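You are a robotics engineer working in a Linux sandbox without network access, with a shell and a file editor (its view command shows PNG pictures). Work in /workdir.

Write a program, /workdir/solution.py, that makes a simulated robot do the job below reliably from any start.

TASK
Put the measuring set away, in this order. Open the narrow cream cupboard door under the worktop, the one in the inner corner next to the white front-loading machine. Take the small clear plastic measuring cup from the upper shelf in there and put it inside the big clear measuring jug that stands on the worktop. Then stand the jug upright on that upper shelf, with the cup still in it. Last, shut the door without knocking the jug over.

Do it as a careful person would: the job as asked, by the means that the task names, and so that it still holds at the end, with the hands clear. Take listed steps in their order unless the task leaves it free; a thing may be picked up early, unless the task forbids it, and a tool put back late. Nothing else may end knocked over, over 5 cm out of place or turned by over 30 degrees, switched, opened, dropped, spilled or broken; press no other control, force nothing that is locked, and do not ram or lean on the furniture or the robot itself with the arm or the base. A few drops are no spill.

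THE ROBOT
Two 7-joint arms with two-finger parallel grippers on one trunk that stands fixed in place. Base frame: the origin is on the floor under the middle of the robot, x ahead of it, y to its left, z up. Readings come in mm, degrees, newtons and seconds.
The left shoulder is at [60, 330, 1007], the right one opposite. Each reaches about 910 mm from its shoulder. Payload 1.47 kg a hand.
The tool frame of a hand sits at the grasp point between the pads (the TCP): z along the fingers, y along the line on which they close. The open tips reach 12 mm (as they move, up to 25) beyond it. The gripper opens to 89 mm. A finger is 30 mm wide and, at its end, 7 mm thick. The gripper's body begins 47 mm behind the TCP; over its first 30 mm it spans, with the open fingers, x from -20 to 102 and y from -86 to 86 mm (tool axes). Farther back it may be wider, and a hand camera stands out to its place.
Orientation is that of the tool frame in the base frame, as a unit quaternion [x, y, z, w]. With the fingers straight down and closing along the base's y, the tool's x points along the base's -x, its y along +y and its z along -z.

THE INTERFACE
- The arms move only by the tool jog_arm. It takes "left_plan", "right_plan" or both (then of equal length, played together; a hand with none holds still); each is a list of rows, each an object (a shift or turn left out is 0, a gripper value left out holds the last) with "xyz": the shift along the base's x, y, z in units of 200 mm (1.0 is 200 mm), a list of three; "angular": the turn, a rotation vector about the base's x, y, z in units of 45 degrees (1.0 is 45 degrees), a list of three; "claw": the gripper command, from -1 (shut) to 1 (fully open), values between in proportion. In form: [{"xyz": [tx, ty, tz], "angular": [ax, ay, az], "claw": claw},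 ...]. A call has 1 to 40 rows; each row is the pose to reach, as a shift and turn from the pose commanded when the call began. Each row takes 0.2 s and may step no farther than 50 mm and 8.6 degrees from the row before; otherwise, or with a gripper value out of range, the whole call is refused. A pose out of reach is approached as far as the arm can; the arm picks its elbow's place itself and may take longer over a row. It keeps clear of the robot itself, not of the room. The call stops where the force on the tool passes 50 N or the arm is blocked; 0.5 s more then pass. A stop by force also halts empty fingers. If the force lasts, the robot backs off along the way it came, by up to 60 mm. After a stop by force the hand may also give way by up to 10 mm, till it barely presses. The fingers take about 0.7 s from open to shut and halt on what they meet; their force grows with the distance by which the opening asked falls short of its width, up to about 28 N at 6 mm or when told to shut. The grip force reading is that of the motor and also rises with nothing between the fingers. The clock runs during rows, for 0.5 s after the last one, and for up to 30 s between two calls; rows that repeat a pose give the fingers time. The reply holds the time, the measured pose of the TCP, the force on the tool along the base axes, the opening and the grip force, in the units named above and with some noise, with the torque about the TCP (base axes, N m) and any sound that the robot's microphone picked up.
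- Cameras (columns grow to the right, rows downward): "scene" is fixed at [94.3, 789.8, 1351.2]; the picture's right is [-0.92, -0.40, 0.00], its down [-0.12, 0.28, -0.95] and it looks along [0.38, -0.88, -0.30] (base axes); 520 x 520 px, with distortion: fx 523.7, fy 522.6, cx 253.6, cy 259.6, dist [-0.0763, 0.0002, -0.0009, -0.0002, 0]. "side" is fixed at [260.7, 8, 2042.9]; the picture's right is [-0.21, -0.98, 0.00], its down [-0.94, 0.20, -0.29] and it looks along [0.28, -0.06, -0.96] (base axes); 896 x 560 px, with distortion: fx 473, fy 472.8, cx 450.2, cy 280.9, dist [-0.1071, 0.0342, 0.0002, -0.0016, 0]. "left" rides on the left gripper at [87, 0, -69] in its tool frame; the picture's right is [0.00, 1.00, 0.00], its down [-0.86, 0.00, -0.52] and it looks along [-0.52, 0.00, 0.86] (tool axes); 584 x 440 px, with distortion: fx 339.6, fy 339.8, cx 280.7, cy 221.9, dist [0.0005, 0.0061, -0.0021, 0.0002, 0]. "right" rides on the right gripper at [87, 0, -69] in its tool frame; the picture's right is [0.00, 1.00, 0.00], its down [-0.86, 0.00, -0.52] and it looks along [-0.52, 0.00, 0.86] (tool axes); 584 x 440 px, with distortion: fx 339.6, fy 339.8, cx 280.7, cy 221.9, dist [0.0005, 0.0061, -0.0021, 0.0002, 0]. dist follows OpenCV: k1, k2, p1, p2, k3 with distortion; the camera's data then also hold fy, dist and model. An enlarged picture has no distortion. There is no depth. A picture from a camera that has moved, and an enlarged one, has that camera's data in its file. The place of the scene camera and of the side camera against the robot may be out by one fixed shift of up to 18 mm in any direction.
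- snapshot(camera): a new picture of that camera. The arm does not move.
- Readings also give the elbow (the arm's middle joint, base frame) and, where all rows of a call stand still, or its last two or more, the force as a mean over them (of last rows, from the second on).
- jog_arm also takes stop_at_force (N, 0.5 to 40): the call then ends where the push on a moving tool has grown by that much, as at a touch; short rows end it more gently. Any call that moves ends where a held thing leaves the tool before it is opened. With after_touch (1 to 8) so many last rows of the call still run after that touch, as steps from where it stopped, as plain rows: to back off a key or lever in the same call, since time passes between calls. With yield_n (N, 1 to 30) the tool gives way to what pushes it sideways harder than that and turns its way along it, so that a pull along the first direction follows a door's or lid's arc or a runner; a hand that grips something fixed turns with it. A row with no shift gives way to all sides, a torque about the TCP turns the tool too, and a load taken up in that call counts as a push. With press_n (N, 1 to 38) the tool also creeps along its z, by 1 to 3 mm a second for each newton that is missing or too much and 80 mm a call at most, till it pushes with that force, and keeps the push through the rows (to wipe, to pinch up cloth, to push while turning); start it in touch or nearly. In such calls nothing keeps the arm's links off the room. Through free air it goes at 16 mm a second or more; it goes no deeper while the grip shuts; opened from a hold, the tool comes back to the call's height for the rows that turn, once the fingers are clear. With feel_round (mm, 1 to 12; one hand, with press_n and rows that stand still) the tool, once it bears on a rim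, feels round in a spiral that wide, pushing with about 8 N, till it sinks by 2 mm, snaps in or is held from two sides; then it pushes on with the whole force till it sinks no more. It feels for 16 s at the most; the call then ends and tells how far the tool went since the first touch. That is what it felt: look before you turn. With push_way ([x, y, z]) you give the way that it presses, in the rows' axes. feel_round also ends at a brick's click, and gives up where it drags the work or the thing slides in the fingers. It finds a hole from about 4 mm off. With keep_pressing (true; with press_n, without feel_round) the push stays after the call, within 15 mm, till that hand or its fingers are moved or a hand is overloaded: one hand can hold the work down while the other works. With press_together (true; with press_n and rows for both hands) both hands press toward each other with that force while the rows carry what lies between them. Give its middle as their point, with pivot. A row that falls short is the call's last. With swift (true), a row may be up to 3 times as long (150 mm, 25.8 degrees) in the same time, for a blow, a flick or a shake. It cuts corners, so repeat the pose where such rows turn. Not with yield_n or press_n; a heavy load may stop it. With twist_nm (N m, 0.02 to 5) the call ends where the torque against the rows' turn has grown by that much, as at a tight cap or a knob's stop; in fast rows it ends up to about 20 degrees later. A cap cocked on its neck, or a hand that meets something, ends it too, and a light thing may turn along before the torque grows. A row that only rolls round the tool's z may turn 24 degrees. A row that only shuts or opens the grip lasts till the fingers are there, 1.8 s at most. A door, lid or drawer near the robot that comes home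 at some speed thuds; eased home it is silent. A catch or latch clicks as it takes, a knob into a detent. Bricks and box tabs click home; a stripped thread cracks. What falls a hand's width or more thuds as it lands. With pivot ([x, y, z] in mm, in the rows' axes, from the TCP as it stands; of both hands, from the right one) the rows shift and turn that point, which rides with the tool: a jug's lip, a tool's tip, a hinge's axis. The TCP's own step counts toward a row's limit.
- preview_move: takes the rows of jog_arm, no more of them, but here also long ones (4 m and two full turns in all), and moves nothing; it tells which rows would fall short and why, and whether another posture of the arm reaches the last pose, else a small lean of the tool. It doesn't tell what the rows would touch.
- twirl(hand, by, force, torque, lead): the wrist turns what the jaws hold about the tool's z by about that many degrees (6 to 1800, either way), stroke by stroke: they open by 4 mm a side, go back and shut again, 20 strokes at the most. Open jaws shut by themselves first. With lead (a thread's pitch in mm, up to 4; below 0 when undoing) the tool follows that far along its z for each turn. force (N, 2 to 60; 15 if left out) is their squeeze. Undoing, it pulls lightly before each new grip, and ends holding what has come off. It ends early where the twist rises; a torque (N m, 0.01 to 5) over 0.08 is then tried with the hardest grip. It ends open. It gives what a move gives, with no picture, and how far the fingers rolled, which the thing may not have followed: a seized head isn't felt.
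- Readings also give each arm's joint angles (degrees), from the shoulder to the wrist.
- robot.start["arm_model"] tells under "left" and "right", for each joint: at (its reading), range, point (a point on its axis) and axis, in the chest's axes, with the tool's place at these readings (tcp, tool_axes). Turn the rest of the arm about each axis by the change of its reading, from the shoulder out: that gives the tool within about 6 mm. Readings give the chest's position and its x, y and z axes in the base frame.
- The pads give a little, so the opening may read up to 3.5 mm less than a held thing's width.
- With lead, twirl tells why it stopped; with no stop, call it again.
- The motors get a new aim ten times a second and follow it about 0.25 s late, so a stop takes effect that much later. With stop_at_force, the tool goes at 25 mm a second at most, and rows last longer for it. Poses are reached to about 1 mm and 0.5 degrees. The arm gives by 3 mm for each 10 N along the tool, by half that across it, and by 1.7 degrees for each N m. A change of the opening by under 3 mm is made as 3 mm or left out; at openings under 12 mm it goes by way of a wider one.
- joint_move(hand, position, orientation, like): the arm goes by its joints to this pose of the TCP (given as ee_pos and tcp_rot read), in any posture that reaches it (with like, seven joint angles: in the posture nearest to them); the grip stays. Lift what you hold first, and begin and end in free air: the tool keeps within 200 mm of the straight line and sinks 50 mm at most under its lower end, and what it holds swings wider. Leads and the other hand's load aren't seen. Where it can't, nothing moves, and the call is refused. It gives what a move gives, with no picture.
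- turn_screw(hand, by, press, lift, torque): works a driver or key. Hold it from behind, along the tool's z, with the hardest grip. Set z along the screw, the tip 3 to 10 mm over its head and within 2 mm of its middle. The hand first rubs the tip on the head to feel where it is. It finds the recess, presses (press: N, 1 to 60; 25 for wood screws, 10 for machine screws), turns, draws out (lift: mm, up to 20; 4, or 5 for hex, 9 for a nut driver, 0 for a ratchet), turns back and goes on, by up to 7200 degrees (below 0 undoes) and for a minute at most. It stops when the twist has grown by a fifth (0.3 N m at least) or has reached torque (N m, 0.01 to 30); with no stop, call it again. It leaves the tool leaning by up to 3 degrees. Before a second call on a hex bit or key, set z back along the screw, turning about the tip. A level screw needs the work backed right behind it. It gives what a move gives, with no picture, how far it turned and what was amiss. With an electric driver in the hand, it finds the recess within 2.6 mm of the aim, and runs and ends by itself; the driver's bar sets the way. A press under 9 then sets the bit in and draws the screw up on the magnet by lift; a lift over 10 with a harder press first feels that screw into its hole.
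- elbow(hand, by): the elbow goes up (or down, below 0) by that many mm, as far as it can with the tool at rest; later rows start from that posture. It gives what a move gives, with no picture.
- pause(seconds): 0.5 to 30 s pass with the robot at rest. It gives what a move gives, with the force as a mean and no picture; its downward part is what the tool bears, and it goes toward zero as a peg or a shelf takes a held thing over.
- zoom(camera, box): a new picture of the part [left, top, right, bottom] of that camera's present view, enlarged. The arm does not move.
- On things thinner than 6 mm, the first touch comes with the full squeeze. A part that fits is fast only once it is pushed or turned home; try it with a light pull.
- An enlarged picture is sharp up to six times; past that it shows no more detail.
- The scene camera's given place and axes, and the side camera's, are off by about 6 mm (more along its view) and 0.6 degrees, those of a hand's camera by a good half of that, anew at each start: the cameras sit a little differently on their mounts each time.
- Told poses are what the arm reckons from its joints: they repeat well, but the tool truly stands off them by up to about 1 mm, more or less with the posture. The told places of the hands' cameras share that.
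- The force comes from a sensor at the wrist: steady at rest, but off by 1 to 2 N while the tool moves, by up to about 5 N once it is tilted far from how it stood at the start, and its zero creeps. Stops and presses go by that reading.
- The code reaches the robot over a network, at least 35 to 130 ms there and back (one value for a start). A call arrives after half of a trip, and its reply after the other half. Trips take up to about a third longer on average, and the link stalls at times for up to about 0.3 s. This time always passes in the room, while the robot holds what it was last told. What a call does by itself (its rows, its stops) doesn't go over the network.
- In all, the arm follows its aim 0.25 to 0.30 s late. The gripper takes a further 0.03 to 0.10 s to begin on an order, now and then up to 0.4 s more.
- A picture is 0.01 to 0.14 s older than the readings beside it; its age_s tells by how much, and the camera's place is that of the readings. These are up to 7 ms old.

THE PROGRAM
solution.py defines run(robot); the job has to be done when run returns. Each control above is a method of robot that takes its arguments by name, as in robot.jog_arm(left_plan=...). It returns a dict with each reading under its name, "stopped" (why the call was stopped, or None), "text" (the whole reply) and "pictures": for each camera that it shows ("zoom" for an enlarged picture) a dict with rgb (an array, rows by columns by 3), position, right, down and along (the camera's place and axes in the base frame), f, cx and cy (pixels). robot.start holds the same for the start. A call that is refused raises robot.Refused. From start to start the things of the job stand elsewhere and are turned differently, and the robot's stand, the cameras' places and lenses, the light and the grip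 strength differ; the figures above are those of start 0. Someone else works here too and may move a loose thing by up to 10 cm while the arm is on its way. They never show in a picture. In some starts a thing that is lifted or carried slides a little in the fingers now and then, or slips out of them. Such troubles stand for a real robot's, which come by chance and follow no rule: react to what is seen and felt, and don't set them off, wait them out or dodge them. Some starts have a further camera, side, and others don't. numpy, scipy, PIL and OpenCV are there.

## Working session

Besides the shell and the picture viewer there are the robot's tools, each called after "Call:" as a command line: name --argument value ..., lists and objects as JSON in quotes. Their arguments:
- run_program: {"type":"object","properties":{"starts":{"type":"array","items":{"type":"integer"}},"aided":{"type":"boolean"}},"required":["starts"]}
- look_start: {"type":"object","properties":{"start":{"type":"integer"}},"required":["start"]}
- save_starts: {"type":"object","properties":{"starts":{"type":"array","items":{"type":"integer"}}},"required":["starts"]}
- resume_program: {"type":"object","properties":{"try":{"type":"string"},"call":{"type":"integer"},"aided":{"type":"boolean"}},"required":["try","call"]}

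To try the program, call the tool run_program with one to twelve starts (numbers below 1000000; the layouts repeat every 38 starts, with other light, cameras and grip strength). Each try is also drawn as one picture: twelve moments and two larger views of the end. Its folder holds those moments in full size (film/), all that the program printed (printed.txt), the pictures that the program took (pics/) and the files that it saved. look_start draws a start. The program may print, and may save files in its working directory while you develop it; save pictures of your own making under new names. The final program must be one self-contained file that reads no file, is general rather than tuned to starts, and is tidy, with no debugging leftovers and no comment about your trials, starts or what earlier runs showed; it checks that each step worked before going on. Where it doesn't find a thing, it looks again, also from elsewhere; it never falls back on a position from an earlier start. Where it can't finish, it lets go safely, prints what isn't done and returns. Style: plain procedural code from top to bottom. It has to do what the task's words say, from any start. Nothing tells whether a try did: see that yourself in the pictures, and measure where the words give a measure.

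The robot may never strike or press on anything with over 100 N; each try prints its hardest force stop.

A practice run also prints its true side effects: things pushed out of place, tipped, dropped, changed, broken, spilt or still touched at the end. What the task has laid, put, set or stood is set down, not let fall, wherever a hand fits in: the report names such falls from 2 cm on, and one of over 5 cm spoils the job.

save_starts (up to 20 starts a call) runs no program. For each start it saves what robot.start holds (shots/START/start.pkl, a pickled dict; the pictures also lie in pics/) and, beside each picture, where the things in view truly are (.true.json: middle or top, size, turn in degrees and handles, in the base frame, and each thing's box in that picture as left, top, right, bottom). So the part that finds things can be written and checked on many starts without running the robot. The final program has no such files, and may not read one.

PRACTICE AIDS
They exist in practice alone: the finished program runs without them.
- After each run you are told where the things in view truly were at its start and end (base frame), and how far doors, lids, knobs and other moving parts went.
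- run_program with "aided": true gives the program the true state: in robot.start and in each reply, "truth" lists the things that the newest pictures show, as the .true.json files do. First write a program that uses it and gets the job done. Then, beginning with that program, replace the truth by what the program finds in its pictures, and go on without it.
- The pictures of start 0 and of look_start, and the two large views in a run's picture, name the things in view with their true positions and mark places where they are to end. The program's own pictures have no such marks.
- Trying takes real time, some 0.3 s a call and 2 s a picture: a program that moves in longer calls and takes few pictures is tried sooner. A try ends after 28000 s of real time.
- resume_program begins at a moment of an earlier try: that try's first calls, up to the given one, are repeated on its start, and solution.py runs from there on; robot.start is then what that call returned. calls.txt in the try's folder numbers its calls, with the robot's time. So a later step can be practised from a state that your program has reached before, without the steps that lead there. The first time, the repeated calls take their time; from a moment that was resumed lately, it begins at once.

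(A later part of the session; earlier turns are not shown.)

```bash
cd /workdir && sed -n 1,420p solution.py
```

```text
"""Put the measuring set away: open the corner cupboard, put the small cup into the jug,
stand the jug on the upper shelf and shut the door.

A cup that stands deeper than the fingers reach is first drawn forward under the upturned jug.
The cup is then taken out by its sides, stood on the worktop, and lowered into the jug on spread
fingers, since the hand doesn't fit into the jug around it.

Lengths are in mm, angles in degrees, poses are 4x4 matrices. All work is done in the room frame,
which is found from the pictures: its origin is on the floor under the door's hinge, x points into
the cupboard, y to the left (toward the white machine) and z up.
"""
import cv2
import numpy as np
from scipy import spatial
from scipy.sparse import csgraph
from scipy.spatial.transform import Rotation

SIDES = ("left", "right")

# The furniture.
WORKTOP, WORKTOP_UNDERSIDE, SHELF = 936.0, 896.0, 533.0
WALLS = np.array([-351.0, -18.0])
WORKTOP_CORNER = np.array([-21.0, 37.0])
DOOR_WIDTH, DOOR_THICKNESS, DOOR_TOP = 368.0, 18.0, 892.0
AJAR, DOOR_WIDEST = 22.0, 70.0
KNOB, KNOB_WIDTH = np.array([-24.0, -331.0, 852.0]), 33.0
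FURNITURE = [
    ((-22, -1095, 896), (690, 700, 936)),       # worktop over the cupboard
    ((-2500, 37, 0), (0, 700, 945)),            # worktop over the machines
    ((-1300, -15, 0), (0, 700, 860)),           # machines with their controls
    ((-1300, -55, 220), (-100, 700, 720)),      # their doors
    ((-2500, 320, 1380), (300, 700, 2400)),     # wall cupboards
    ((-2500, 400, 0), (700, 900, 2400)),        # wall and what stands along it
    ((-2, -1070, 0), (600, -369, 900)),         # next cupboard
    ((-42, -830, 832), (0, -770, 872)),         # its knob
    ((19, -400, 0), (600, -351, 900)),          # right wall of the corner cupboard
    ((19, -18, 0), (600, 700, 900)),            # left wall
    ((19, -400, 875), (600, 0, 900)),           # top rail
    ((63, -400, 0), (600, 0, 533)),             # upper shelf
]
DOOR = [((0, -DOOR_WIDTH, 170), (DOOR_THICKNESS, 0, DOOR_TOP)), ((-38, -348, 835), (0, -314, 869))]

# The loose things, in frames at the middle of their feet; the jug's x points to its handle.
CUP_HEIGHT, JUG_HEIGHT, JUG_RIM, JUG_FLOOR, JUG_TAPER, JUG_SPOUT = 75.0, 145.3, 59.7, 4.0, 4.5, 12.0
PROFILES = {"cup": [(14.5, 0), (21.7, CUP_HEIGHT)], "jug": [(44, 0), (49.2, 5), (JUG_RIM, JUG_HEIGHT)]}
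HANDLE = np.array([[58, 134.5, 11, 5.5], [80, 132.6, 11.4, 5.5], [92, 126.6, 11.4, 5.5], [96.8, 112, 11.2, 5.5],
                   [92.8, 37, 11.2, 5], [92.8, 30, 7, 3.5], [92.8, 27, 0, 0]])      # x, z, half width, half thickness
# What stands for them in planning: upright posts (x, radius, height), and balls (x, y, z, radius) when carried.
POSTS = {"cup": [(0, 24, 75)], "jug": [(0, 62, 145), (-45, 28, 145), (85, 18, 135)], "plant": [(0, 110, 230)]}
LOADS = {"cup": [(0, 0, 14, 23), (0, 0, 40, 22), (0, 0, 64, 25)],
         "jug": [(-12, 0, 12, 36), (0, 0, 55, 53), (0, 0, 90, 56), (-58, 0, 132, 14), (86, 0, 120, 18), (93, 0, 34, 14)]
         + [(radius * np.cos(angle), radius * np.sin(angle), z, 15)
            for radius, z in ((36, 13), (46, 132)) for angle in np.radians(range(0, 360, 45))]}
CUP_GAP, JUG_GAP, SPREAD_GAP, HANDLE_WIDTH = 66.0, 48.0, 17.0, 22.0     # openings of the fingers
NEAREST_EDGE = 42.0     # the least x at which the jug stands safely on the worktop
CUP_PLAY = 30.0         # how far from the middle of the jug's mouth the cup still passes in
SLIP = 10.0             # how far the jug may move in the fingers before its way is planned anew

# Holds on the jug's handle: the tool's pitch, the height of the grip, and how far beyond the TCP the handle lies.
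SHELVING_HOLDS = [(20, 58, 10), (35, 64, 10), (50, 80, 10)]
DRAWING_HOLDS = [(25, 75, 10), (10, 65, 10), (-6, 55, 10)]
FINGERTIP_HOLD = (-15, 44, 16)

# The robot: boxes in the base frame, rows of balls (link, from, to, radius) on the upright right arm,
# measured from its shoulder (the left arm is its mirror image), and balls (x, y, z, radius) in the tool frame.
TRUNK = [((-145, -480, 675), (172, 480, 740)), ((-90, -90, 0), (90, 90, 700)),
         ((-140, -30, 700), (-80, 30, 1600)), ((-150, -100, 1520), (0, 100, 1635))]
ARM = [(0, (0, 0, -110), (0, 0, 0), 48), (0, (0, 50, 0), (0, 50, 0), 50),
       (1, (0, 75, 0), (0, 75, 100), 50), (1, (0, 38, 145), (0, 38, 145), 48), (1, (0, 0, 125), (0, 0, 200), 47),
       (2, (25, 10, 245), (52, 20, 293), 47), (2, (52, -25, 293), (52, -25, 293), 47),
       (3, (52, -65, 293), (0, -55, 375), 45), (3, (-10, -25, 415), (-10, -25, 415), 43),
       (3, (-25, 0, 405), (-25, 0, 500), 42),
       (4, (-25, -28, 535), (-25, -58, 597), 36),
       (5, (-25, -45, 635), (-25, 25, 635), 41), (5, (-62, 10, 655), (-62, 10, 655), 42),
       (5, (-101, 0, 625), (-101, 0, 720), 41)]
HAND = [(0, 14, -130, 40), (0, -14, -130, 40), (0, 24, -98, 33), (0, -24, -98, 33), (0, 32, -68, 24),
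        (0, -32, -68, 24), (0, 0, -68, 24), (-36, 0, -108, 27), (94, 0, -81, 22), (62, 0, -105, 14)]
ARM_BALLS = np.array([(link, *centre, radius) for link, a, b, radius in ARM
                      for centre in np.linspace(a, b, 1 + int(np.ceil(np.linalg.norm(np.subtract(a, b)) / radius)))])
CAMERA = np.array([[0, -0.856, -0.517, 87], [1, 0, 0, 0], [0, -0.517, 0.856, -69], [0, 0, 0, 1]])
FINGER_OUTLINE = [(15, 7.5, -3), (15, 7.5, 10.5), (15, 2, 10.5), (13, 0, 10.5),
                  (-13, 0, 10.5), (-14.5, 0, 8), (-14.5, 0, -27)]          # as the camera sees it; y outside the pad
FINGER_SECTIONS = [(0, 0, 8), (38, 0, 14), (48, 0, 32), (75, 10, 60)]      # behind the tip; from, to outside the pad
WIDE_OPEN = 89.0
STRIDES = np.array([4, 4, 3, 3, 1.5, 1.5, 0.7])     # mm that the arm sweeps for a degree of each joint
SPACING = np.array([3, 4, 2, 3, 2, 4, 2])           # how much each joint counts in telling postures apart

# Pictures: weights of the logarithms of red, green and blue by which things stand out, and the blurs of a search.
GREYER, YELLOWER, DARKER, UNTINTED = (-1, 0, 1), (0.5, 0.5, -1), (-1, -1, -1), (0, 0, 0)
BLURS = (6.0, 3.0, 1.5, 0.6)

# How a level is looked over: its middle, half its size, and the camera's distances, yaws, pitches and rolls.
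LOOKOUTS = {WORKTOP: ((280, -280), (300, 580), (680, 830), (-30, 50), (35, 50), (-30, 30)),
            SHELF: ((270, -185), (205, 150), (520, 660), (-5, 22), (26, 40), (-180, 180))}

# Margins of a planned motion: the least that is accepted, and what counts as ample.
LEAST, AMPLE = 10.0, 30.0
DICE = 10       # random numbers that pick one of a task's ways
LEAD_IN = 7     # steps of a way that lead from the cupboard's mouth to the work inside


# ---------------------------------------------------------------- poses

def shift(x=0.0, y=0.0, z=0.0):
    x, y, z = np.broadcast_arrays(x, y, z)
    pose = np.tile(np.eye(4), x.shape + (1, 1))
    pose[..., :3, 3] = np.stack([x, y, z], -1)
    return pose


def spin(axis, degrees):
    i, j = {"x": (1, 2), "y": (2, 0), "z": (0, 1)}[axis]
    angle = np.radians(degrees)
    pose = np.tile(np.eye(4), np.shape(angle) + (1, 1))
    pose[..., i, i] = pose[..., j, j] = np.cos(angle)
    pose[..., j, i] = np.sin(angle)
    pose[..., i, j] = -np.sin(angle)
    return pose


def aim(yaw, pitch, roll=0.0):
    """A tool that points along yaw and pitch degrees below level; with no roll its camera is on top."""
    return spin("z", yaw) @ spin("y", np.add(pitch, 90)) @ spin("z", np.add(roll, 180))


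def heading_of(direction):
    return np.degrees(np.arctan2(direction[1], direction[0]))


def apply(pose, points):
    return points @ np.swapaxes(pose[..., :3, :3], -1, -2) + pose[..., None, :3, 3]


def difference(a, b):
    """The shift and the rotation vector that lead from pose a to pose b."""
    turn = b[..., :3, :3] @ np.swapaxes(a[..., :3, :3], -1, -2)
    vector = Rotation.from_matrix(turn.reshape(-1, 3, 3)).as_rotvec(degrees=True)
    return b[..., :3, 3] - a[..., :3, 3], vector.reshape(turn.shape[:-1])


def between(a, b, step=25.0, turn_step=5.0):
    """Poses on the straight way from a (left out) to b."""
    move, turn = difference(a, b)
    count = max(1, int(np.ceil(max(np.linalg.norm(move) / step, np.linalg.norm(turn) / turn_step))))
    part = np.arange(1, count + 1)[:, None] / count
    poses = shift(*(a[:3, 3] + part * move).T)
    poses[:, :3, :3] = Rotation.from_rotvec(part * turn, degrees=True).as_matrix() @ a[:3, :3]
    return poses


# ---------------------------------------------------------------- kinematics

def upright_arm(start, side):
    """The arm's joint axes and tool pose in the base frame with all joints at zero."""
    model = start["arm_model"][side]
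    points = np.array(model["point"]) + start["chest position"]
    axes = np.array(model["axis"]) / np.linalg.norm(model["axis"], axis=1)[:, None]
    tool = shift(*np.add(model["tcp"], start["chest position"]))
    tool[:3, :3] = Rotation.from_matrix(np.transpose(model["tool_axes"])).as_matrix()
    for i in range(7):
        back = np.eye(4)
        back[:3, :3] = Rotation.from_rotvec(-axes[i] * model["at"][i], degrees=True).as_matrix()
        back = shift(*points[i]) @ back @ shift(*-points[i])
        points[i:], axes[i:], tool = apply(back, points[i:]), axes[i:] @ back[:3, :3].T, back @ tool
    balls = ARM_BALLS[:, 1:4] * [1, -1 if side == "left" else 1, 1] + points[0]
    return {"points": points, "axes": axes, "tool": tool, "balls": balls, "range": np.transpose(model["range"])}


def set_room(job, room):
    """Take the room frame's pose in the base frame, and express both arms in the room frame."""
    base = np.linalg.inv(room)
    job["room"], job["base"], job["arms"] = room, base, {}
    for side in SIDES:
        arm = upright_arm(job["start"], side)
        job["arms"][side] = {"points": apply(base, arm["points"]), "axes": arm["axes"] @ base[:3, :3].T,
                             "tool": base @ arm["tool"], "balls": apply(base, arm["balls"]), "range": arm["range"]}


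def link_frames(arm, joints):
    """For many postures at once: each link's turn, and where its joint's point has gone."""
    sines, cosines = np.sin(np.radians(joints)), np.cos(np.radians(joints))
    turn = np.tile(np.eye(3), (len(joints), 1))
    point = np.tile(arm["points"][0], len(joints))
    turns, points = [], []
    for i, (x, y, z) in enumerate(arm["axes"]):
        point = point + turn @ (arm["points"][i] - arm["points"][max(i - 1, 0)])
        cross = np.array([[0, -z, y], [z, 0, -x], [-y, x, 0]])
        once = turn @ cross
        turn = turn + sines[:, i].repeat(3)[:, None] * once + (1 - cosines[:, i]).repeat(3)[:, None] * (once @ cross)
        turns.append(turn)
        points.append(point)
    return turns, points


def forward(arm, joints):
    """Tool poses and Jacobians (lengths in units of 300 mm) of many postures."""
    turns, points = link_frames(arm, joints)
    pose = shift(*(points[6] + turns[6] @ (arm["tool"][:3, 3] - arm["points"][6])).reshape(-1, 3).T)
    pose[:, :3, :3] = (turns[6] @ arm["tool"][:3, :3]).reshape(-1, 3, 3)
    axes = np.stack([turn @ axis for turn, axis in zip(turns, arm["axes"])], -1).reshape(-1, 3, 7)
    levers = (pose[:, :3, 3:] - np.stack(points, -1).reshape(-1, 3, 7)) / 300
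    return pose, np.concatenate([np.cross(axes, levers, axis=1), axes], 1)


def least_motion(jacobian, error, damping=1e-4):
    """The smallest joint motion that takes up the error, and how far the posture is from a singular one."""
    transposed = np.swapaxes(jacobian, 1, 2)
    inverse = np.linalg.inv(jacobian @ transposed + np.reshape(damping, (-1, 1, 1)) * np.eye(6))
    return np.degrees(transposed @ (inverse @ error[..., None]))[..., 0], np.einsum("nii->n", inverse) ** -0.5


def solve(arm, joints, poses):
    """Postures that reach the poses, searched from the given ones, and by how much each misses."""
    for _ in range(22):
        reached, jacobian = forward(arm, joints)
        move, turn = difference(reached, poses)
        error = np.hstack([move / 300, np.radians(turn)])
        size = np.linalg.norm(error, axis=1)
        change = least_motion(jacobian, error, 1e-4 + 0.02 * size ** 2)[0]
        change *= 35 / np.maximum(35, np.abs(change).max(1, keepdims=True))
        joints = np.clip(joints + change, arm["range"][0] + 6, arm["range"][1] - 6)
    return joints, size


def follow(arm, joints, ways):
    """The postures that jog_arm goes through along ways of tool poses, and their distance from singular."""
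    joints = np.broadcast_to(joints, (len(ways), 7))
    postures, eases = [], []
    for poses in np.swapaxes(ways, 0, 1):
        for _ in range(2):
            reached, jacobian = forward(arm, joints)
            turn = poses[:, :3, :3] @ np.swapaxes(reached[:, :3, :3], 1, 2)
            turn = (turn - np.swapaxes(turn, 1, 2))[:, [2, 0, 1], [1, 2, 0]] / 2
            error = np.hstack([(poses[:, :3, 3] - reached[:, :3, 3]) / 300, turn])
            change, ease = least_motion(jacobian, error)
            joints = joints + change.clip(-25, 25)
        postures.append(joints)
        eases.append(ease - np.maximum(np.linalg.norm(error, axis=1) - 0.05, 0))
    return np.stack(postures, 1), np.stack(eases, 1)


def elbow_height(arm, joints):
    return link_frames(arm, joints)[1][3][2::3]


def raising(arm, joints):
    """The joint motion, one degree long, that raises the elbow and leaves the tool at rest."""
    free = np.linalg.svd(forward(arm, joints)[1])[2][:, -1]
    return free * np.sign(elbow_height(arm, joints + free) - elbow_height(arm, joints))[:, None]


def swing(arm, joints, wanted):
    """The postures passed as the elbow swings toward the wanted ones, at most to its highest or lowest place."""
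    poses = forward(arm, joints)[0][:, None]
    postures, eases = [], []
    for left in range(5, 0, -1):
        free = raising(arm, joints)
        ahead = joints + free * (((wanted - joints) * free).sum(1, keepdims=True) / left).clip(-25, 25)
        posture, ease = follow(arm, ahead, poses)
        onward = raising(arm, posture[:, 0])
        before, after = (elbow_height(arm, at + way) - elbow_height(arm, at - way)
                         for at, way in ((joints, free), (posture[:, 0], onward)))
        steep = (before > 0.1) & (after > np.minimum(before, 0.5)) & ((free * onward).sum(1) > 0)
        joints = np.where(steep[:, None], posture[:, 0], joints)
        postures.append(joints)
        eases.append(ease[:, 0])
    return np.stack(postures, 1), np.stack(eases, 1)


# ---------------------------------------------------------------- clearance

def tip_reach(gap):
    """How far the finger tips stand beyond the TCP at this opening."""
    return 25 - 13 * (gap / WIDE_OPEN) ** 2


def finger_balls(gap):
    tip = tip_reach(gap)
    return [(x, sign * (gap / 2 + out), tip - back, radius) for sign in (1, -1) for x, out, back, radius in
            ((8, 3, 7, 7), (-8, 3, 7, 7), (0, 3, 28, 14), (0, 12, 55, 15), (0, 28, 80, 15))]


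def body_balls(arm, joints, riding):
    """Centres (3, postures, balls) and radii of the arm's balls and of those that ride with the tool."""
    turns, points = link_frames(arm, joints)
    parts = [(turns[i] @ (arm["balls"][ARM_BALLS[:, 0] == i] - arm["points"][i]).T + points[i][:, None])
             for i in range(6)]
    parts.append(turns[6] @ (apply(arm["tool"], riding[:, :3]) - arm["points"][6]).T + points[6][:, None])
    centres = np.hstack(parts).reshape(len(joints), 3, -1).transpose(1, 0, 2)
    radii = np.concatenate([ARM_BALLS[:, 4], riding[:, 3]])
    return np.ascontiguousarray(centres, np.float32), radii.astype(np.float32)


def box_distance(centres, boxes):
    nearest = np.float32(1e4)
    for low, high in boxes:
        x, y, z = (np.abs(c - (a + b) / 2) - (b - a) / 2 for c, a, b in zip(centres, low, high))
        outside = np.sqrt(np.maximum(x, 0) ** 2 + np.maximum(y, 0) ** 2 + np.maximum(z, 0) ** 2)
        nearest = np.minimum(nearest, outside + np.minimum(np.maximum(np.maximum(x, y), z), 0))
    return nearest


def thing_distance(centres, name, pose):
    nearest = np.float32(1e4)
    for along, radius, height in POSTS[name]:
        x, y, z = apply(pose, np.array([[along, 0, height / 2]]))[0].tolist()
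        out = np.sqrt((centres[0] - x) ** 2 + (centres[1] - y) ** 2) - radius
        over = np.abs(centres[2] - z) - height / 2
        outside = np.sqrt(np.maximum(out, 0) ** 2 + np.maximum(over, 0) ** 2)
        nearest = np.minimum(nearest, outside + np.minimum(np.maximum(out, over), 0))
    return nearest


def ball_distance(a, a_radii, b, b_radii):
    squares = (a * a).sum(0)[:, :, None] + (b * b).sum(0)[:, None] - 2 * a.transpose(1, 2, 0) @ b.transpose(1, 0, 2)
    return ((np.sqrt(np.maximum(squares, 0)) - b_radii).min(2) - a_radii).min(1)


def margins(job, side, postures, eases, gap, load=None, door=None, busy=()):
    """How much room each posture (ways, steps) has: to the room, the robot, its limits and singularities.

    The hand's way is known better than the arm's, so its distances count more. The hand may touch the
    things that it is busy with; the door only with its fingers.
    """
    arm, other = job["arms"][side], SIDES[side == "left"]
    joints = postures.reshape(-1, 7)
    riding = np.array(HAND + finger_balls(gap))
    hand, fingers, held = len(ARM_BALLS), len(ARM_BALLS) + len(HAND), len(ARM_BALLS) + len(riding)
    centres, radii = body_balls(arm, joints, riding if load is None else np.vstack([riding, load]))

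    angle = np.radians(np.broadcast_to(job["door"] if door is None else door, postures.shape[:2]))
    sine, cosine = (f(angle).reshape(-1, 1).astype(np.float32) for f in (np.sin, np.cos))
    x, y, z = centres
    room = box_distance((cosine * x - sine * y, sine * x + cosine * y, z), DOOR)
    if "door" in busy:
        room[:, fingers:held] = 1e4
    room = np.minimum(room, box_distance(centres, FURNITURE + job["unseen"]))
    for name, pose in job["things"].items():
        count = hand if name in busy else len(radii)
        room[:, :count] = np.minimum(room[:, :count], thing_distance(centres[:, :, :count], name, pose))
    room -= radii
    if busy:
        room[:, hand:] *= 2
        room[:, fingers:held] *= 2

    link = np.concatenate([ARM_BALLS[:, 0], np.full(len(radii) - hand, 6)])
    frame = job["room"].astype(np.float32)
    in_base = np.tensordot(frame[:3, :3], centres[:, :, link > 0], 1) + frame[:3, 3, None, None]
    resting = body_balls(job["arms"][other], joints_of(job, other)[None], np.array(HAND + finger_balls(WIDE_OPEN)))
    outer, inner, middle, some = link >= 5, link <= 1, (link == 2) | (link == 3), np.flatnonzero(link > 1)[::2]
    least = np.min([
        room[:, link > 0].min(1),
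        (box_distance(in_base, TRUNK) - radii[link > 0]).min(1) - 10,
        ball_distance(centres[:, :, some], radii[some], resting[0][:, :, ::2], resting[1][::2]) - 45,
        ball_distance(centres[:, :, outer], radii[outer], centres[:, :, inner], radii[inner]) - 10,
        ball_distance(centres[:, :, hand:], radii[hand:], centres[:, :, middle], radii[middle]) - 5,
        3 * (np.minimum(joints - arm["range"][0], arm["range"][1] - joints).min(1) - 4),
        400 * (eases.ravel() - 0.08)], 0)
    return least.reshape(postures.shape[:2])


# ---------------------------------------------------------------- planning

def spread(dice, *ranges):
    """Columns of dice (numbers from 0 to 1), each spread over its range (low, high)."""
    return [low + (high - low) * dice[:, i:i + 1] for i, (low, high) in enumerate(ranges)]


def make_task(ways, gap, key=0, liking=0.0, load=None, door=None, busy=(), slack=0.0):
    """Alternative ways (choices, steps, 4, 4) of doing one thing.

    Key is the step that is hardest to reach; slack is by how much a step may fall short of the usual margins.
    """
    return {"ways": ways, "gap": gap, "key": key, "liking": np.ravel(liking) + np.zeros(len(ways)),
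            "load": load, "door": door, "busy": busy, "slack": slack}


def task_margins(job, side, task, ways, joints):
    """The least margin along each way when it is begun in the given posture."""
    postures, eases = follow(job["arms"][side], joints, ways)
    room = margins(job, side, postures, eases, task["gap"], task["load"], task["door"], task["busy"]) + task["slack"]
    return np.minimum(room.min(1), margins(job, side, postures[:, :1], eases[:, :1], task["gap"], task["load"])[:, 0])


def try_dice(job, side, task, seeds):
    """Search a posture for each way of the task; the ways that got one, the postures and their margins."""
    arm, key = job["arms"][side], task["key"]
    joints, error = solve(arm, seeds, task["ways"][:, key])
    kept = np.argsort(error)[:max(100, np.sum(error < 3e-3))]
    ease = least_motion(forward(arm, joints[kept])[1], np.zeros(6))[1] - error[kept]
    door = None if task["door"] is None else task["door"][key]
    at_key = margins(job, side, joints[kept, None], ease, task["gap"], task["load"], door, task["busy"])[:, 0]
    roomy = np.argsort(-np.minimum(at_key, AMPLE), kind="stable")[:200]
    kept = kept[roomy]
    begins = follow(arm, joints[kept], task["ways"][kept, key::-1])[0][:, -1]
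    room = np.maximum(task_margins(job, side, task, task["ways"][kept], begins), np.minimum(at_key[roomy], AMPLE) - 60)
    return kept, joints[kept], begins, room


def best_of_each_kind(postures, merit, count):
    """The best postures, shared out among the ways in which the wrist can be bent and wound."""
    order = np.argsort(-merit)
    kinds = (postures[order, 4:] > 0) @ [1, 2, 4]
    ranks = (kinds[:, None] == np.arange(8)).cumsum(0)[np.arange(len(order)), kinds]
    return order[np.argsort(ranks * 150 / count - merit[order])[:count]]


def options(job, side, maker, *details):
    """Breed ways in which this arm can do a task, each with a posture to begin in; None if there are none."""
    random = job["random"]
    dice, seeds = random.random((2000, DICE)), random.uniform(*job["arms"][side]["range"], (2000, 7))
    stock = job["stock"].get((side, maker), np.zeros((0, DICE + 7)))[-300:]
    dice[:len(stock)], seeds[:len(stock)] = stock[:, :DICE], stock[:, DICE:]
    pool, bests = [], [-1e3] * 3
    for generation in range(40):
        task = maker(job, dice, *details)
        kept, joints, begins, room = try_dice(job, side, task, seeds)
        pool.append((dice[kept], joints, begins, room, task["ways"][kept], task["liking"][kept]))
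        dice, joints, begins, room, ways, liking = (np.concatenate(part) for part in zip(*pool))
        merit = 2 * np.minimum(room, AMPLE) + (liking - liking.max()) * (room.max() > 2 * LEAST)
```

```bash
cd /workdir && sed -n 420,860p solution.py
```

```text
        merit = 2 * np.minimum(room, AMPLE) + (liking - liking.max()) * (room.max() > 2 * LEAST)
        parents = best_of_each_kind(joints, merit + random.gumbel(0, 3, len(room)), 30)
        job["stock"][side, maker] = np.vstack([stock, np.hstack([dice, joints])[parents]])
        bests.append(room.max())
        plenty = generation > 1 and np.sum(room > AMPLE) > 120 or generation > 10 and bests[-1] > 2 * LEAST
        if plenty or bests[-1] + 5 * (bests[-1] - bests[-4]) < generation - 45:
            break
        parents, strays = np.resize(parents, 200), random.random((2, 200, 1)) ** 1.5
        dice = 1 - np.abs(1 - np.abs(dice[parents] + random.normal(size=(200, DICE)) * 0.15 * strays[0]))
        seeds = joints[parents] + random.normal(size=(200, 7)) * 20 * strays[1]
    good = room > LEAST
    if not good.any():
        return None
    return {**task, "ways": ways[good], "liking": liking[good], "begins": begins[good], "room": room[good]}


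def merits_of(task):
    return 2 * np.minimum(task["room"], AMPLE) + task["liking"] if task else np.array([-1e3])


def tipped(poses, up, wanted):
    """The poses tipped so that their direction up (tool frame) points as wanted."""
    now = poses[..., :3, :3] @ up
    axis = np.cross(now, wanted)
    sine = np.linalg.norm(axis, axis=-1, keepdims=True) + 1e-9
    tips = Rotation.from_rotvec((axis / sine * np.arctan2(sine, (now * wanted).sum(-1, keepdims=True))).reshape(-1, 3))
    poses = poses.copy()
    poses[..., :3, :3] = tips.as_matrix().reshape(*poses.shape[:-2], 3, 3) @ poses[..., :3, :3]
    return poses


def free_margins(job, side, postures, eases):
    """Margins of travel from the present posture, with what the hand holds, allowing for the gaps between steps."""
    room = margins(job, side, postures, eases, job["travel gap"], held_balls(job))
    strides = np.abs(np.diff(postures, axis=1, prepend=postures[:, :1])) @ STRIDES
    leaving = np.maximum(LEAST + 5 - room[:, :1], 0) * np.maximum(1 - strides.cumsum(1) / 150, 0)
    return room + leaving - np.maximum(strides - 25, 0) / 2, strides.sum(1)


def load_balls(name, grasp, lowest=-1e3):
    """The balls of a thing, from a lowest level up, in the tool frame; grasp is the tool in the thing's frame."""
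    balls = np.array(LOADS[name], float)
    balls[:, 2] = np.maximum(balls[:, 2], balls[:, 3] + lowest)
    return np.hstack([apply(np.linalg.inv(grasp), balls[:, :3]), balls[:, 3:]])


def held_balls(job):
    return None if job["held"] is None else load_balls(*job["held"])


def upward(job):
    """The direction, in the tool frame, that has to stay about upright in travel; None if none has to."""
    return job["held"][1][2, :3] if job["held"] is not None and not job["turning over"] else None


def leg_poses(job, side, begins, ends):
    """Tool poses along straight lines from posture to posture; what the hand holds is not tipped on the way."""
    part = np.linspace(0, 1, 16)[:, None]
    part = part - 0.08 * np.sin(2 * np.pi * part)
    lines = begins[:, None] + part * (ends - begins)[:, None]
    poses = forward(job["arms"][side], lines.reshape(-1, 7))[0].reshape(len(ends), -1, 4, 4)
    up = upward(job)
    if up is None:
        return poses
    return tipped(poses, up, ((1 - part) * (poses[:, :1, :3, :3] @ up) + part * (poses[:, -1:, :3, :3] @ up)))


def leg_costs(job, side, begins, ends):
    """Play through legs of a route, the tool's way first and then a swing of the elbow; tight ones cost more."""
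    arm = job["arms"][side]
    moved = follow(arm, begins, leg_poses(job, side, begins, ends))
    postures, eases = (np.concatenate(part, 1) for part in zip(moved, swing(arm, moved[0][:, -1], ends)))
    room, length = free_margins(job, side, postures, eases)
    least = room.min(1) - np.maximum(np.abs(postures[:, -1] - ends) @ STRIDES - 15, 0)
    return np.where(least > LEAST, 150 + length + 5 * np.maximum(AMPLE + 5 - least, 0) ** 2, np.inf)


def stopovers(job, side, begins, ends):
    """Free postures scattered between the begins and the ends, some drawn to the space before the door."""
    arm, random, count = job["arms"][side], job["random"], len(begins)
    seeds = begins + random.beta(0.7, 0.4, (count, 1)) * (ends - begins)
    seeds += random.normal(size=(count, 7)) * random.uniform(2, 25, (count, 1))
    poses = forward(arm, seeds)[0]
    porch = random.uniform([-330, -380, 700], [-120, -120, 1200], (count, 3))
    poses[:, :3, 3] += random.uniform(-0.3, 1.2, (count, 1)).clip(0, 1) * (porch - poses[:, :3, 3])
    if upward(job) is not None:
        poses = tipped(poses, upward(job), np.array([0, 0, 1.0]))
    joints, error = solve(arm, seeds, poses)
    room = margins(job, side, *follow(arm, joints, poses[:, None]), job["travel gap"], held_balls(job))[:, 0]
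    return joints[(error < 3e-3) & (room > random.uniform(LEAST + 4, AMPLE + 10, count))][:60]


def trodden_postures(job, side):
    """The postures of earlier routes in which what the hand holds is about upright."""
    postures = np.array(job["trodden"][side])
    if upward(job) is None:
        return postures
    return postures[forward(job["arms"][side], postures)[0][:, 2, :3] @ upward(job) > 0.92]


def likely_goals(job, side, postures, loss):
    """A mixed choice of the postures that are near the present one and cost little in merit."""
    far = np.abs(postures - joints_of(job, side)) @ STRIDES + 1e4 * (np.abs(postures).max(1) > 176)
    return best_of_each_kind(postures, job["random"].gumbel(0, 6, len(far)) - (loss + far / 2) / 25, 70)


def goal_postures(job, side, task):
    """Some of the task's ways, their postures (also mirrored at the shoulder), and what each costs in merit."""
    loss = 25 * (merits_of(task).max() - merits_of(task))
    twins = (task["begins"] * [1, -1, 1, 1, 1, 1, 1] + [0, 180, 0, 180, 180, 180, 180]) % 360 - 180
    twinned = likely_goals(job, side, twins, loss)
    room = task_margins(job, side, task, task["ways"][twinned], twins[twinned])
    twinned = twinned[room > np.clip(task["room"][twinned] - 5, LEAST, AMPLE - 5)]
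    ways, postures = np.append(np.arange(len(loss)), twinned), np.vstack([task["begins"], twins[twinned]])
    picks = likely_goals(job, side, postures, loss[ways])
    return task["ways"][ways[picks]], postures[picks], loss[ways[picks]]


def next_legs(nodes, costs, spent, left, start):
    """Untried legs that may join the two nets, or add a posture to one; short ones first, least tried ends first."""
    apart = spatial.distance.cdist(nodes * SPACING, nodes * SPACING, "cityblock")
    reached, leads = np.isfinite(spent), np.isfinite(left)
    behind = np.where(reached, spent, (spent + apart).min(1))[:, None]
    ahead = np.where(leads, left, (left + apart).min(1))
    hopeful = (costs == 0) & (apart > 0) & (behind + apart / 2 + ahead + 150 < left[start])
    hopeful[:start] = False
    delay = apart + 12 * (np.isinf(costs).sum(1)[:, None] + np.isinf(costs).sum(0))
    legs = [(start, 0)]
    for kind, haste in ((np.outer(reached, leads), 1), (np.outer(reached, ~reached), 0), (np.outer(~leads, leads), 0)):
        delays = np.where(hopeful & kind, delay + haste * np.isfinite(left[start]) * (behind + ahead) / 2, np.inf)
        pairs = {*enumerate(delays.argmin(1)), *zip(delays.argmin(0), range(len(nodes)))}
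        legs += [pair for pair in sorted(pairs, key=lambda pair: delays[pair])[:90] if delays[pair] < np.inf]
    return np.transpose(legs)


def plan_route(job, side, task):
    """Grow nets of legs from here and from the task's beginnings until they meet; a way and the postures up to it."""
    ways, goals, loss = goal_postures(job, side, task)
    random, start = job["random"], len(goals)
    nodes = np.vstack([goals, joints_of(job, side), trodden_postures(job, side)])
    costs, patience = np.zeros((len(nodes), len(nodes))), 0
    ideal = (np.abs(goals - nodes[start]) @ STRIDES + loss).min()
    for attempt in range(30):
        spent, before = csgraph.dijkstra(costs, indices=start, return_predecessors=True)
        left = (csgraph.dijkstra(costs.T, indices=np.arange(start)) + loss[:, None]).min(0)
        if left[start] < 1.2 * ideal + 450 + 40 * patience ** 2:
            break
        patience += np.isfinite(left[start])
        if attempt:
            ends = np.vstack([random.choice(part, 150) for part in (goals, nodes[np.isfinite(left)])])
            fresh = stopovers(job, side, random.choice(nodes[np.isfinite(spent)], len(ends)), random.permutation(ends))
            nodes, costs = np.vstack([nodes, fresh]), np.pad(costs, (0, len(fresh)))
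            spent, left = (np.append(net, np.full(len(fresh), np.inf)) for net in (spent, left))
        a, b = next_legs(nodes, costs, spent, left, start)
        costs[a, b] = leg_costs(job, side, nodes[a], nodes[b])
    chain = [np.argmin(spent[:start] + loss)]
    while before[chain[0]] >= 0:
        chain.insert(0, before[chain[0]])
    if chain[0] != start:
        return None
    job["trodden"][side].extend(nodes[chain])
    return {"way": ways[chain[-1]], "postures": nodes[chain]}


# ---------------------------------------------------------------- moving

def joints_of(job, side):
    return np.array(job["reading"][side + "_joint angles"], float)


def gap_of(job, side):
    return job["reading"][side + "_finger_gap"]


def tool_pose(job, side):
    pose = shift(*job["reading"][side + "_ee_pos"])
    pose[:3, :3] = Rotation.from_quat(job["reading"][side + "_tcp_rot"]).as_matrix()
    return job["base"] @ pose


def jog(job, side, poses, **stops):
    """One call of jog_arm through the poses; tells whether it ran to its end."""
    moves, turns = difference(job["room"] @ tool_pose(job, side), job["room"] @ poses)
    rows = [{"xyz": (move / 200).tolist(), "angular": (turn / 45).tolist()} for move, turn in zip(moves, turns)]
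    job["reading"] = job["robot"].jog_arm(**{side + "_plan": rows}, **stops)
    return job["reading"]["stopped"] is None


def glide(job, side, poses, speed=30.0, **stops):
    """Move through the poses at up to speed mm a row, easing in and out; tells whether it got to the end."""
    way = [tool_pose(job, side)]
    for pose in np.reshape(poses, (-1, 4, 4)):
        way.extend(between(way[-1], pose, 1.0, 0.2))
    rows, done = [], 0
    while done < len(way) - 1:
        done += int(min(speed, 3 + np.sqrt(20 * done), 2 + np.sqrt(12 * (len(way) - done))))
        rows.append(way[min(done, len(way) - 1)])
    return all(jog(job, side, part, **stops) for part in np.array_split(rows, (len(rows) + 39) // 40))


def retreat(job, side, way, speed=20.0):
    """Go back along a way, from wherever on it the hand is."""
    nearest = np.argmin(np.linalg.norm(difference(tool_pose(job, side), way)[0], axis=1))
    glide(job, side, way[max(nearest - 1, 0)::-1], speed)


def set_gap(job, side, gap):
    job["reading"] = job["robot"].jog_arm(**{side + "_plan": [{"claw": float(2 * gap / WIDE_OPEN - 1)}]})
    return gap_of(job, side)


def set_elbow(job, side, posture):
    """Swing the elbow toward a posture, if there is room; the robot stops 4 mm short of what is asked."""
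    arm = job["arms"][side]
    for _ in range(2):
        now = joints_of(job, side)[None]
        postures, eases = swing(arm, now, posture)
        rise = float(elbow_height(arm, postures[:, -1])[0] - elbow_height(arm, now)[0])
        if (abs(rise) < 2 or np.abs(postures[:, -1] - now).max() < 2
                or free_margins(job, side, postures, eases)[0].min() < LEAST - 4):
            return
        job["reading"] = job["robot"].elbow(hand=side, by=rise + 4 * np.sign(rise))


def settle_elbow(job, side, task, way):
    """Swing the elbow to where the way has the most room; tells whether that is enough."""
    arm, amounts = job["arms"][side], np.linspace(-60, 60, 41)
    joints = np.tile(joints_of(job, side), (len(amounts), 1))
    postures, eases = swing(arm, joints, joints + amounts[:, None] * raising(arm, joints))
    room = np.minimum(free_margins(job, side, postures, eases)[0].min(1),
                      task_margins(job, side, task, np.tile(way, (len(amounts), 1, 1, 1)), postures[:, -1]))
    best = np.argmax(np.minimum(room, AMPLE) - np.abs(amounts) / 10)
    if room[best] > LEAST - 2:
        set_elbow(job, side, postures[best, -1])
    return task_margins(job, side, task, way[None], joints_of(job, side))[0] > LEAST - 3


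def make_room(job, side):
    """Go straight out of a tight spot, the way that gains the most room."""
    directions = job["random"].normal(size=(120, 3))
    lengths = np.linspace(0, 140, 15)
    moves = directions.T[:, :, None] / np.linalg.norm(directions, axis=1)[:, None] * lengths
    ways = shift(*moves) @ tool_pose(job, side)
    postures, eases = follow(job["arms"][side], joints_of(job, side), ways)
    room = margins(job, side, postures, eases, gap_of(job, side), held_balls(job))
    lowest = np.minimum.accumulate(room, axis=1)
    merit = np.where(lowest > room[:, :1] - 1, np.minimum(room, 2 * AMPLE) - lengths / 6, -1e3)
    way, step = np.unravel_index(np.argmax(merit), merit.shape)
    if step and room[0, 0] < 1.5 * AMPLE:
        glide(job, side, ways[way, step], 20)


def drive(job, side, task, route):
    """Go along a planned route, checking on the way that the rest of it still has room and nothing has slid."""
    arm, held = job["arms"][side], job["held"]
    if held is None and abs(gap_of(job, side) - job["travel gap"]) > 4:
        set_gap(job, side, job["travel gap"])
    postures = route["postures"]
    for leg, posture in zip(leg_poses(job, side, postures[:-1], postures[1:]), postures[1:]):
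        if free_margins(job, side, *follow(arm, joints_of(job, side), leg[None]))[0].min() < LEAST - 4:
            return False
        ran = glide(job, side, leg, 38 if held is None else 28)
        measure_grasp(job, side)
        if not (ran and holds_as(job, side, held)):
            return False
        set_elbow(job, side, posture)
    move, turn = difference(tool_pose(job, side), route["way"][0])
    return np.linalg.norm(move) < 8 and np.linalg.norm(turn) < 3 and settle_elbow(job, side, task, route["way"])


def lose_hold(job, side):
    """Note that the held thing has left the hand; it is likely to be below it."""
    (name, grasp), job["held"] = job["held"], None
    x, y, z = (tool_pose(job, side) @ np.linalg.inv(grasp))[:3, 3]
    job["things"][name], job["sure"][name] = shift(x, y, SHELF if z < WORKTOP_UNDERSIDE else WORKTOP), False


def still_held(job, side):
    if job["held"] is not None and gap_of(job, side) < 1.5:
        lose_hold(job, side)
    return job["held"] is not None


def holds_as(job, side, held):
    """Whether what the hand held, if anything, still sits in it as it did."""
    return held is None or still_held(job, side) and slippage(job["held"][1], held[1]) < SLIP


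def reach_with(job, side, task):
    """Bring one hand to the beginning of one of the task's ways; that way, or None."""
    held = job["held"]
    for _ in range(4 if task else 0):
        job["travel gap"] = task["gap"] if held is None else gap_of(job, side)
        make_room(job, side)
        route = plan_route(job, side, task) or plan_route(job, side, task)
        if route is None:
            return None
        job["parked"].discard(side)
        arrived = drive(job, side, task, route)
        if not holds_as(job, side, held):
            return None
        if arrived:
            return route["way"]
    return None


def parking_postures(job, dice, side):
    """Folded postures, turned to various sides, and how well each keeps out of the corner."""
    postures = np.hstack(spread(dice, (-100, 40), (-35, -20), (0, 0), (75, 90), (0, 0), (95, 115), (-130, 130)))
    places = forward(job["arms"][side], postures)[0][:, :2, 3]
    return postures, np.minimum(np.linalg.norm(places - [-100, -300], axis=1), 620) / 5 - np.abs(postures[:, 0]) / 10


def parking_task(job, dice, side):
    postures, liking = parking_postures(job, dice, side)
    return make_task(forward(job["arms"][side], postures)[0][:, None], gap_of(job, side), liking=liking)


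def park(job, side):
    if side not in job["parked"] and reach_with(job, side, options(job, side, parking_task, side)) is not None:
        job["parked"].add(side)


def options_alone(job, side, maker, *details):
    """The options that an arm has once the other one is parked."""
    other = SIDES[side == "left"]
    if other not in job["parked"]:
        postures, liking = parking_postures(job, job["random"].random((200, 7)), other)
        job = {**job, "reading": {**job["reading"], other + "_joint angles": postures[np.argmax(liking)]}}
    return options(job, side, maker, *details)


def reach(job, maker, *details):
    """Bring the hand that suits a task best to its beginning; the hand and the way, or two None."""
    ranked = []
    for side in SIDES:
        task = options_alone(job, side, maker, *details)
        if task:
            ranked.append((merits_of(task).max() - 15 * (side in job["parked"]), side, task))
    for _, side, task in sorted(ranked, key=lambda entry: -entry[0]):
        park(job, SIDES[side == "left"])
        way = reach_with(job, side, task)
        if way is not None:
            return side, way
    return None, None


# ---------------------------------------------------------------- pictures

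def as_view(job, side, picture):
    """A hand's picture without distortion, with its lens matrix and the camera's pose in the room."""
    lens = np.array([[picture["f"], 0, picture["cx"]], [0, picture.get("fy", picture["f"]), picture["cy"]], [0, 0, 1]])
    rgb = np.ascontiguousarray(picture["rgb"])
    if picture.get("dist") is not None:
        maps = cv2.initUndistortRectifyMap(lens, np.array(picture["dist"]), None, lens, rgb.shape[1::-1], cv2.CV_32FC1)
        rgb = cv2.remap(rgb, *maps, cv2.INTER_CUBIC, borderMode=cv2.BORDER_REPLICATE)
    pose = tool_pose(job, side) @ job["cameras"][side]
    axes = Rotation.from_matrix(np.transpose([picture[k] for k in ("right", "down", "along")]))
    pose[:3, :3] = job["base"][:3, :3] @ axes.as_matrix()
    return {"rgb": rgb, "lens": lens, "pose": pose, "unhidden": np.ones(rgb.shape[:2], np.uint8)}


def project(view, points):
    """Pixels of points of the room; those behind the camera land far outside."""
    seen = (np.asarray(points, float) - view["pose"][:3, 3]) @ view["pose"][:3, :3] @ view["lens"].T
    return np.where(seen[..., 2:] > 5, seen[..., :2] / np.maximum(seen[..., 2:], 5), -1e4)


def hand_view(job, side, picture):
    """The view of a hand's camera, in which the fingers are marked as hiding things."""
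    view, tool, gap = as_view(job, side, picture), tool_pose(job, side), gap_of(job, side)
    for sign in (1, -1):
        for sections in zip(FINGER_SECTIONS, FINGER_SECTIONS[1:]):
            corners = [(x, sign * (gap / 2 + y), tip_reach(gap) - back)
                       for back, *ys in sections for y in ys for x in (-15, 15)]
            pixels = project(view, apply(tool, np.array(corners))).astype(np.int32)
            cv2.fillConvexPoly(view["unhidden"], cv2.convexHull(pixels), 0)
    view["unhidden"] = cv2.erode(view["unhidden"], np.ones((9, 9)))
    return view


def snapshot(job, side):
    return hand_view(job, side, job["robot"].snapshot(camera=side)["pictures"][side])


def zoom_on(job, side, view, centre, radius):
    """An enlarged picture of a ball of the room in the hand's present view; None if it can't be enlarged."""
    middle, size = project(view, centre), np.array(view["rgb"].shape[1::-1])
    part = radius * view["lens"][0, 0] / ((centre - view["pose"][:3, 3]) @ view["pose"][:3, 2]) / size[1]
    if (middle < 0).any() or (middle > size).any() or part > 0.33:
        return None
    half = size * max(part, 1 / 12)
    middle = np.clip(middle, half, size - half)
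    box = np.concatenate([middle - half, middle + half]).round().astype(int).tolist()
    return hand_view(job, side, job["robot"].zoom(camera=side, box=box)["pictures"]["zoom"])


def look_task(job, dice, target, distances, yaws, pitches, rolls=(-180, 180)):
    """Point the hand's camera at the target; the middles of the ranges are liked best."""
    distance, yaw, pitch, roll, aside, over = spread(dice, distances, yaws, pitches, rolls, (-8, 8), (0, 8))
    camera = (shift(*target) @ aim(yaw, pitch, roll + 90) @ shift(z=-distance) @ spin("y", aside) @ spin("x", -over))
    return make_task(camera @ np.linalg.inv(CAMERA), WIDE_OPEN, liking=-20 * ((dice[:, :3] - 0.5) ** 2).sum(1))


def sample(image, pixels):
    """The image's values at these pixels, zero outside of it."""
    flat = np.reshape(pixels, (-1, 2)).astype(np.float32)
    padded = np.resize(flat, (len(flat) // 1000 + 1, 1000, 2))
    values = cv2.remap(image, padded, None, cv2.INTER_LINEAR).reshape(-1, *image.shape[2:])
    return values[:len(flat)].reshape(*np.shape(pixels)[:-1], *image.shape[2:])


# ---------------------------------------------------------------- fitting shapes to pictures

def edges_of(lines):
    """Short edges along the inner ones of lines that lie side by side on a surface, where it bends or ends.

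    Each has its two ends and the normals of the two faces that meet in it; a repeated line is a border.
    """
    lines = np.array(np.broadcast_arrays(*lines), float)
    a, b = lines[1:-1, :-1], lines[1:-1, 1:]
    faces = np.array([np.cross(b - a, beside[:, :-1] - a) for beside in (lines[:-2], lines[2:])])
    faces /= np.linalg.norm(faces, axis=-1, keepdims=True) + 1e-9
    return np.stack([a, b, *faces], 2)[np.linalg.norm(faces.sum(0), axis=-1) > 0.05].astype(np.float32)


def dotted(corners, step):
    corners = np.array(corners, float)
    return np.vstack([np.linspace(a, b, 1 + int(np.linalg.norm(b - a) / step), endpoint=False)
                      for a, b in zip(corners, corners[1:])] + [corners[-1]])


def tube_edges(rings):
    """The edges of a surface through the rings, closed at the first one."""
    return np.vstack([edges_of([rings[0].mean(0), *rings, rings[-1]]),
                      edges_of([rings[:, -2], *rings.swapaxes(0, 1)])])


def shape_of(name, close_by=False):
    """The edges of the cup or the jug; from close by, the jug also shows its floor and both faces of its wall."""
    around = np.linspace(0, 360, 33)
```

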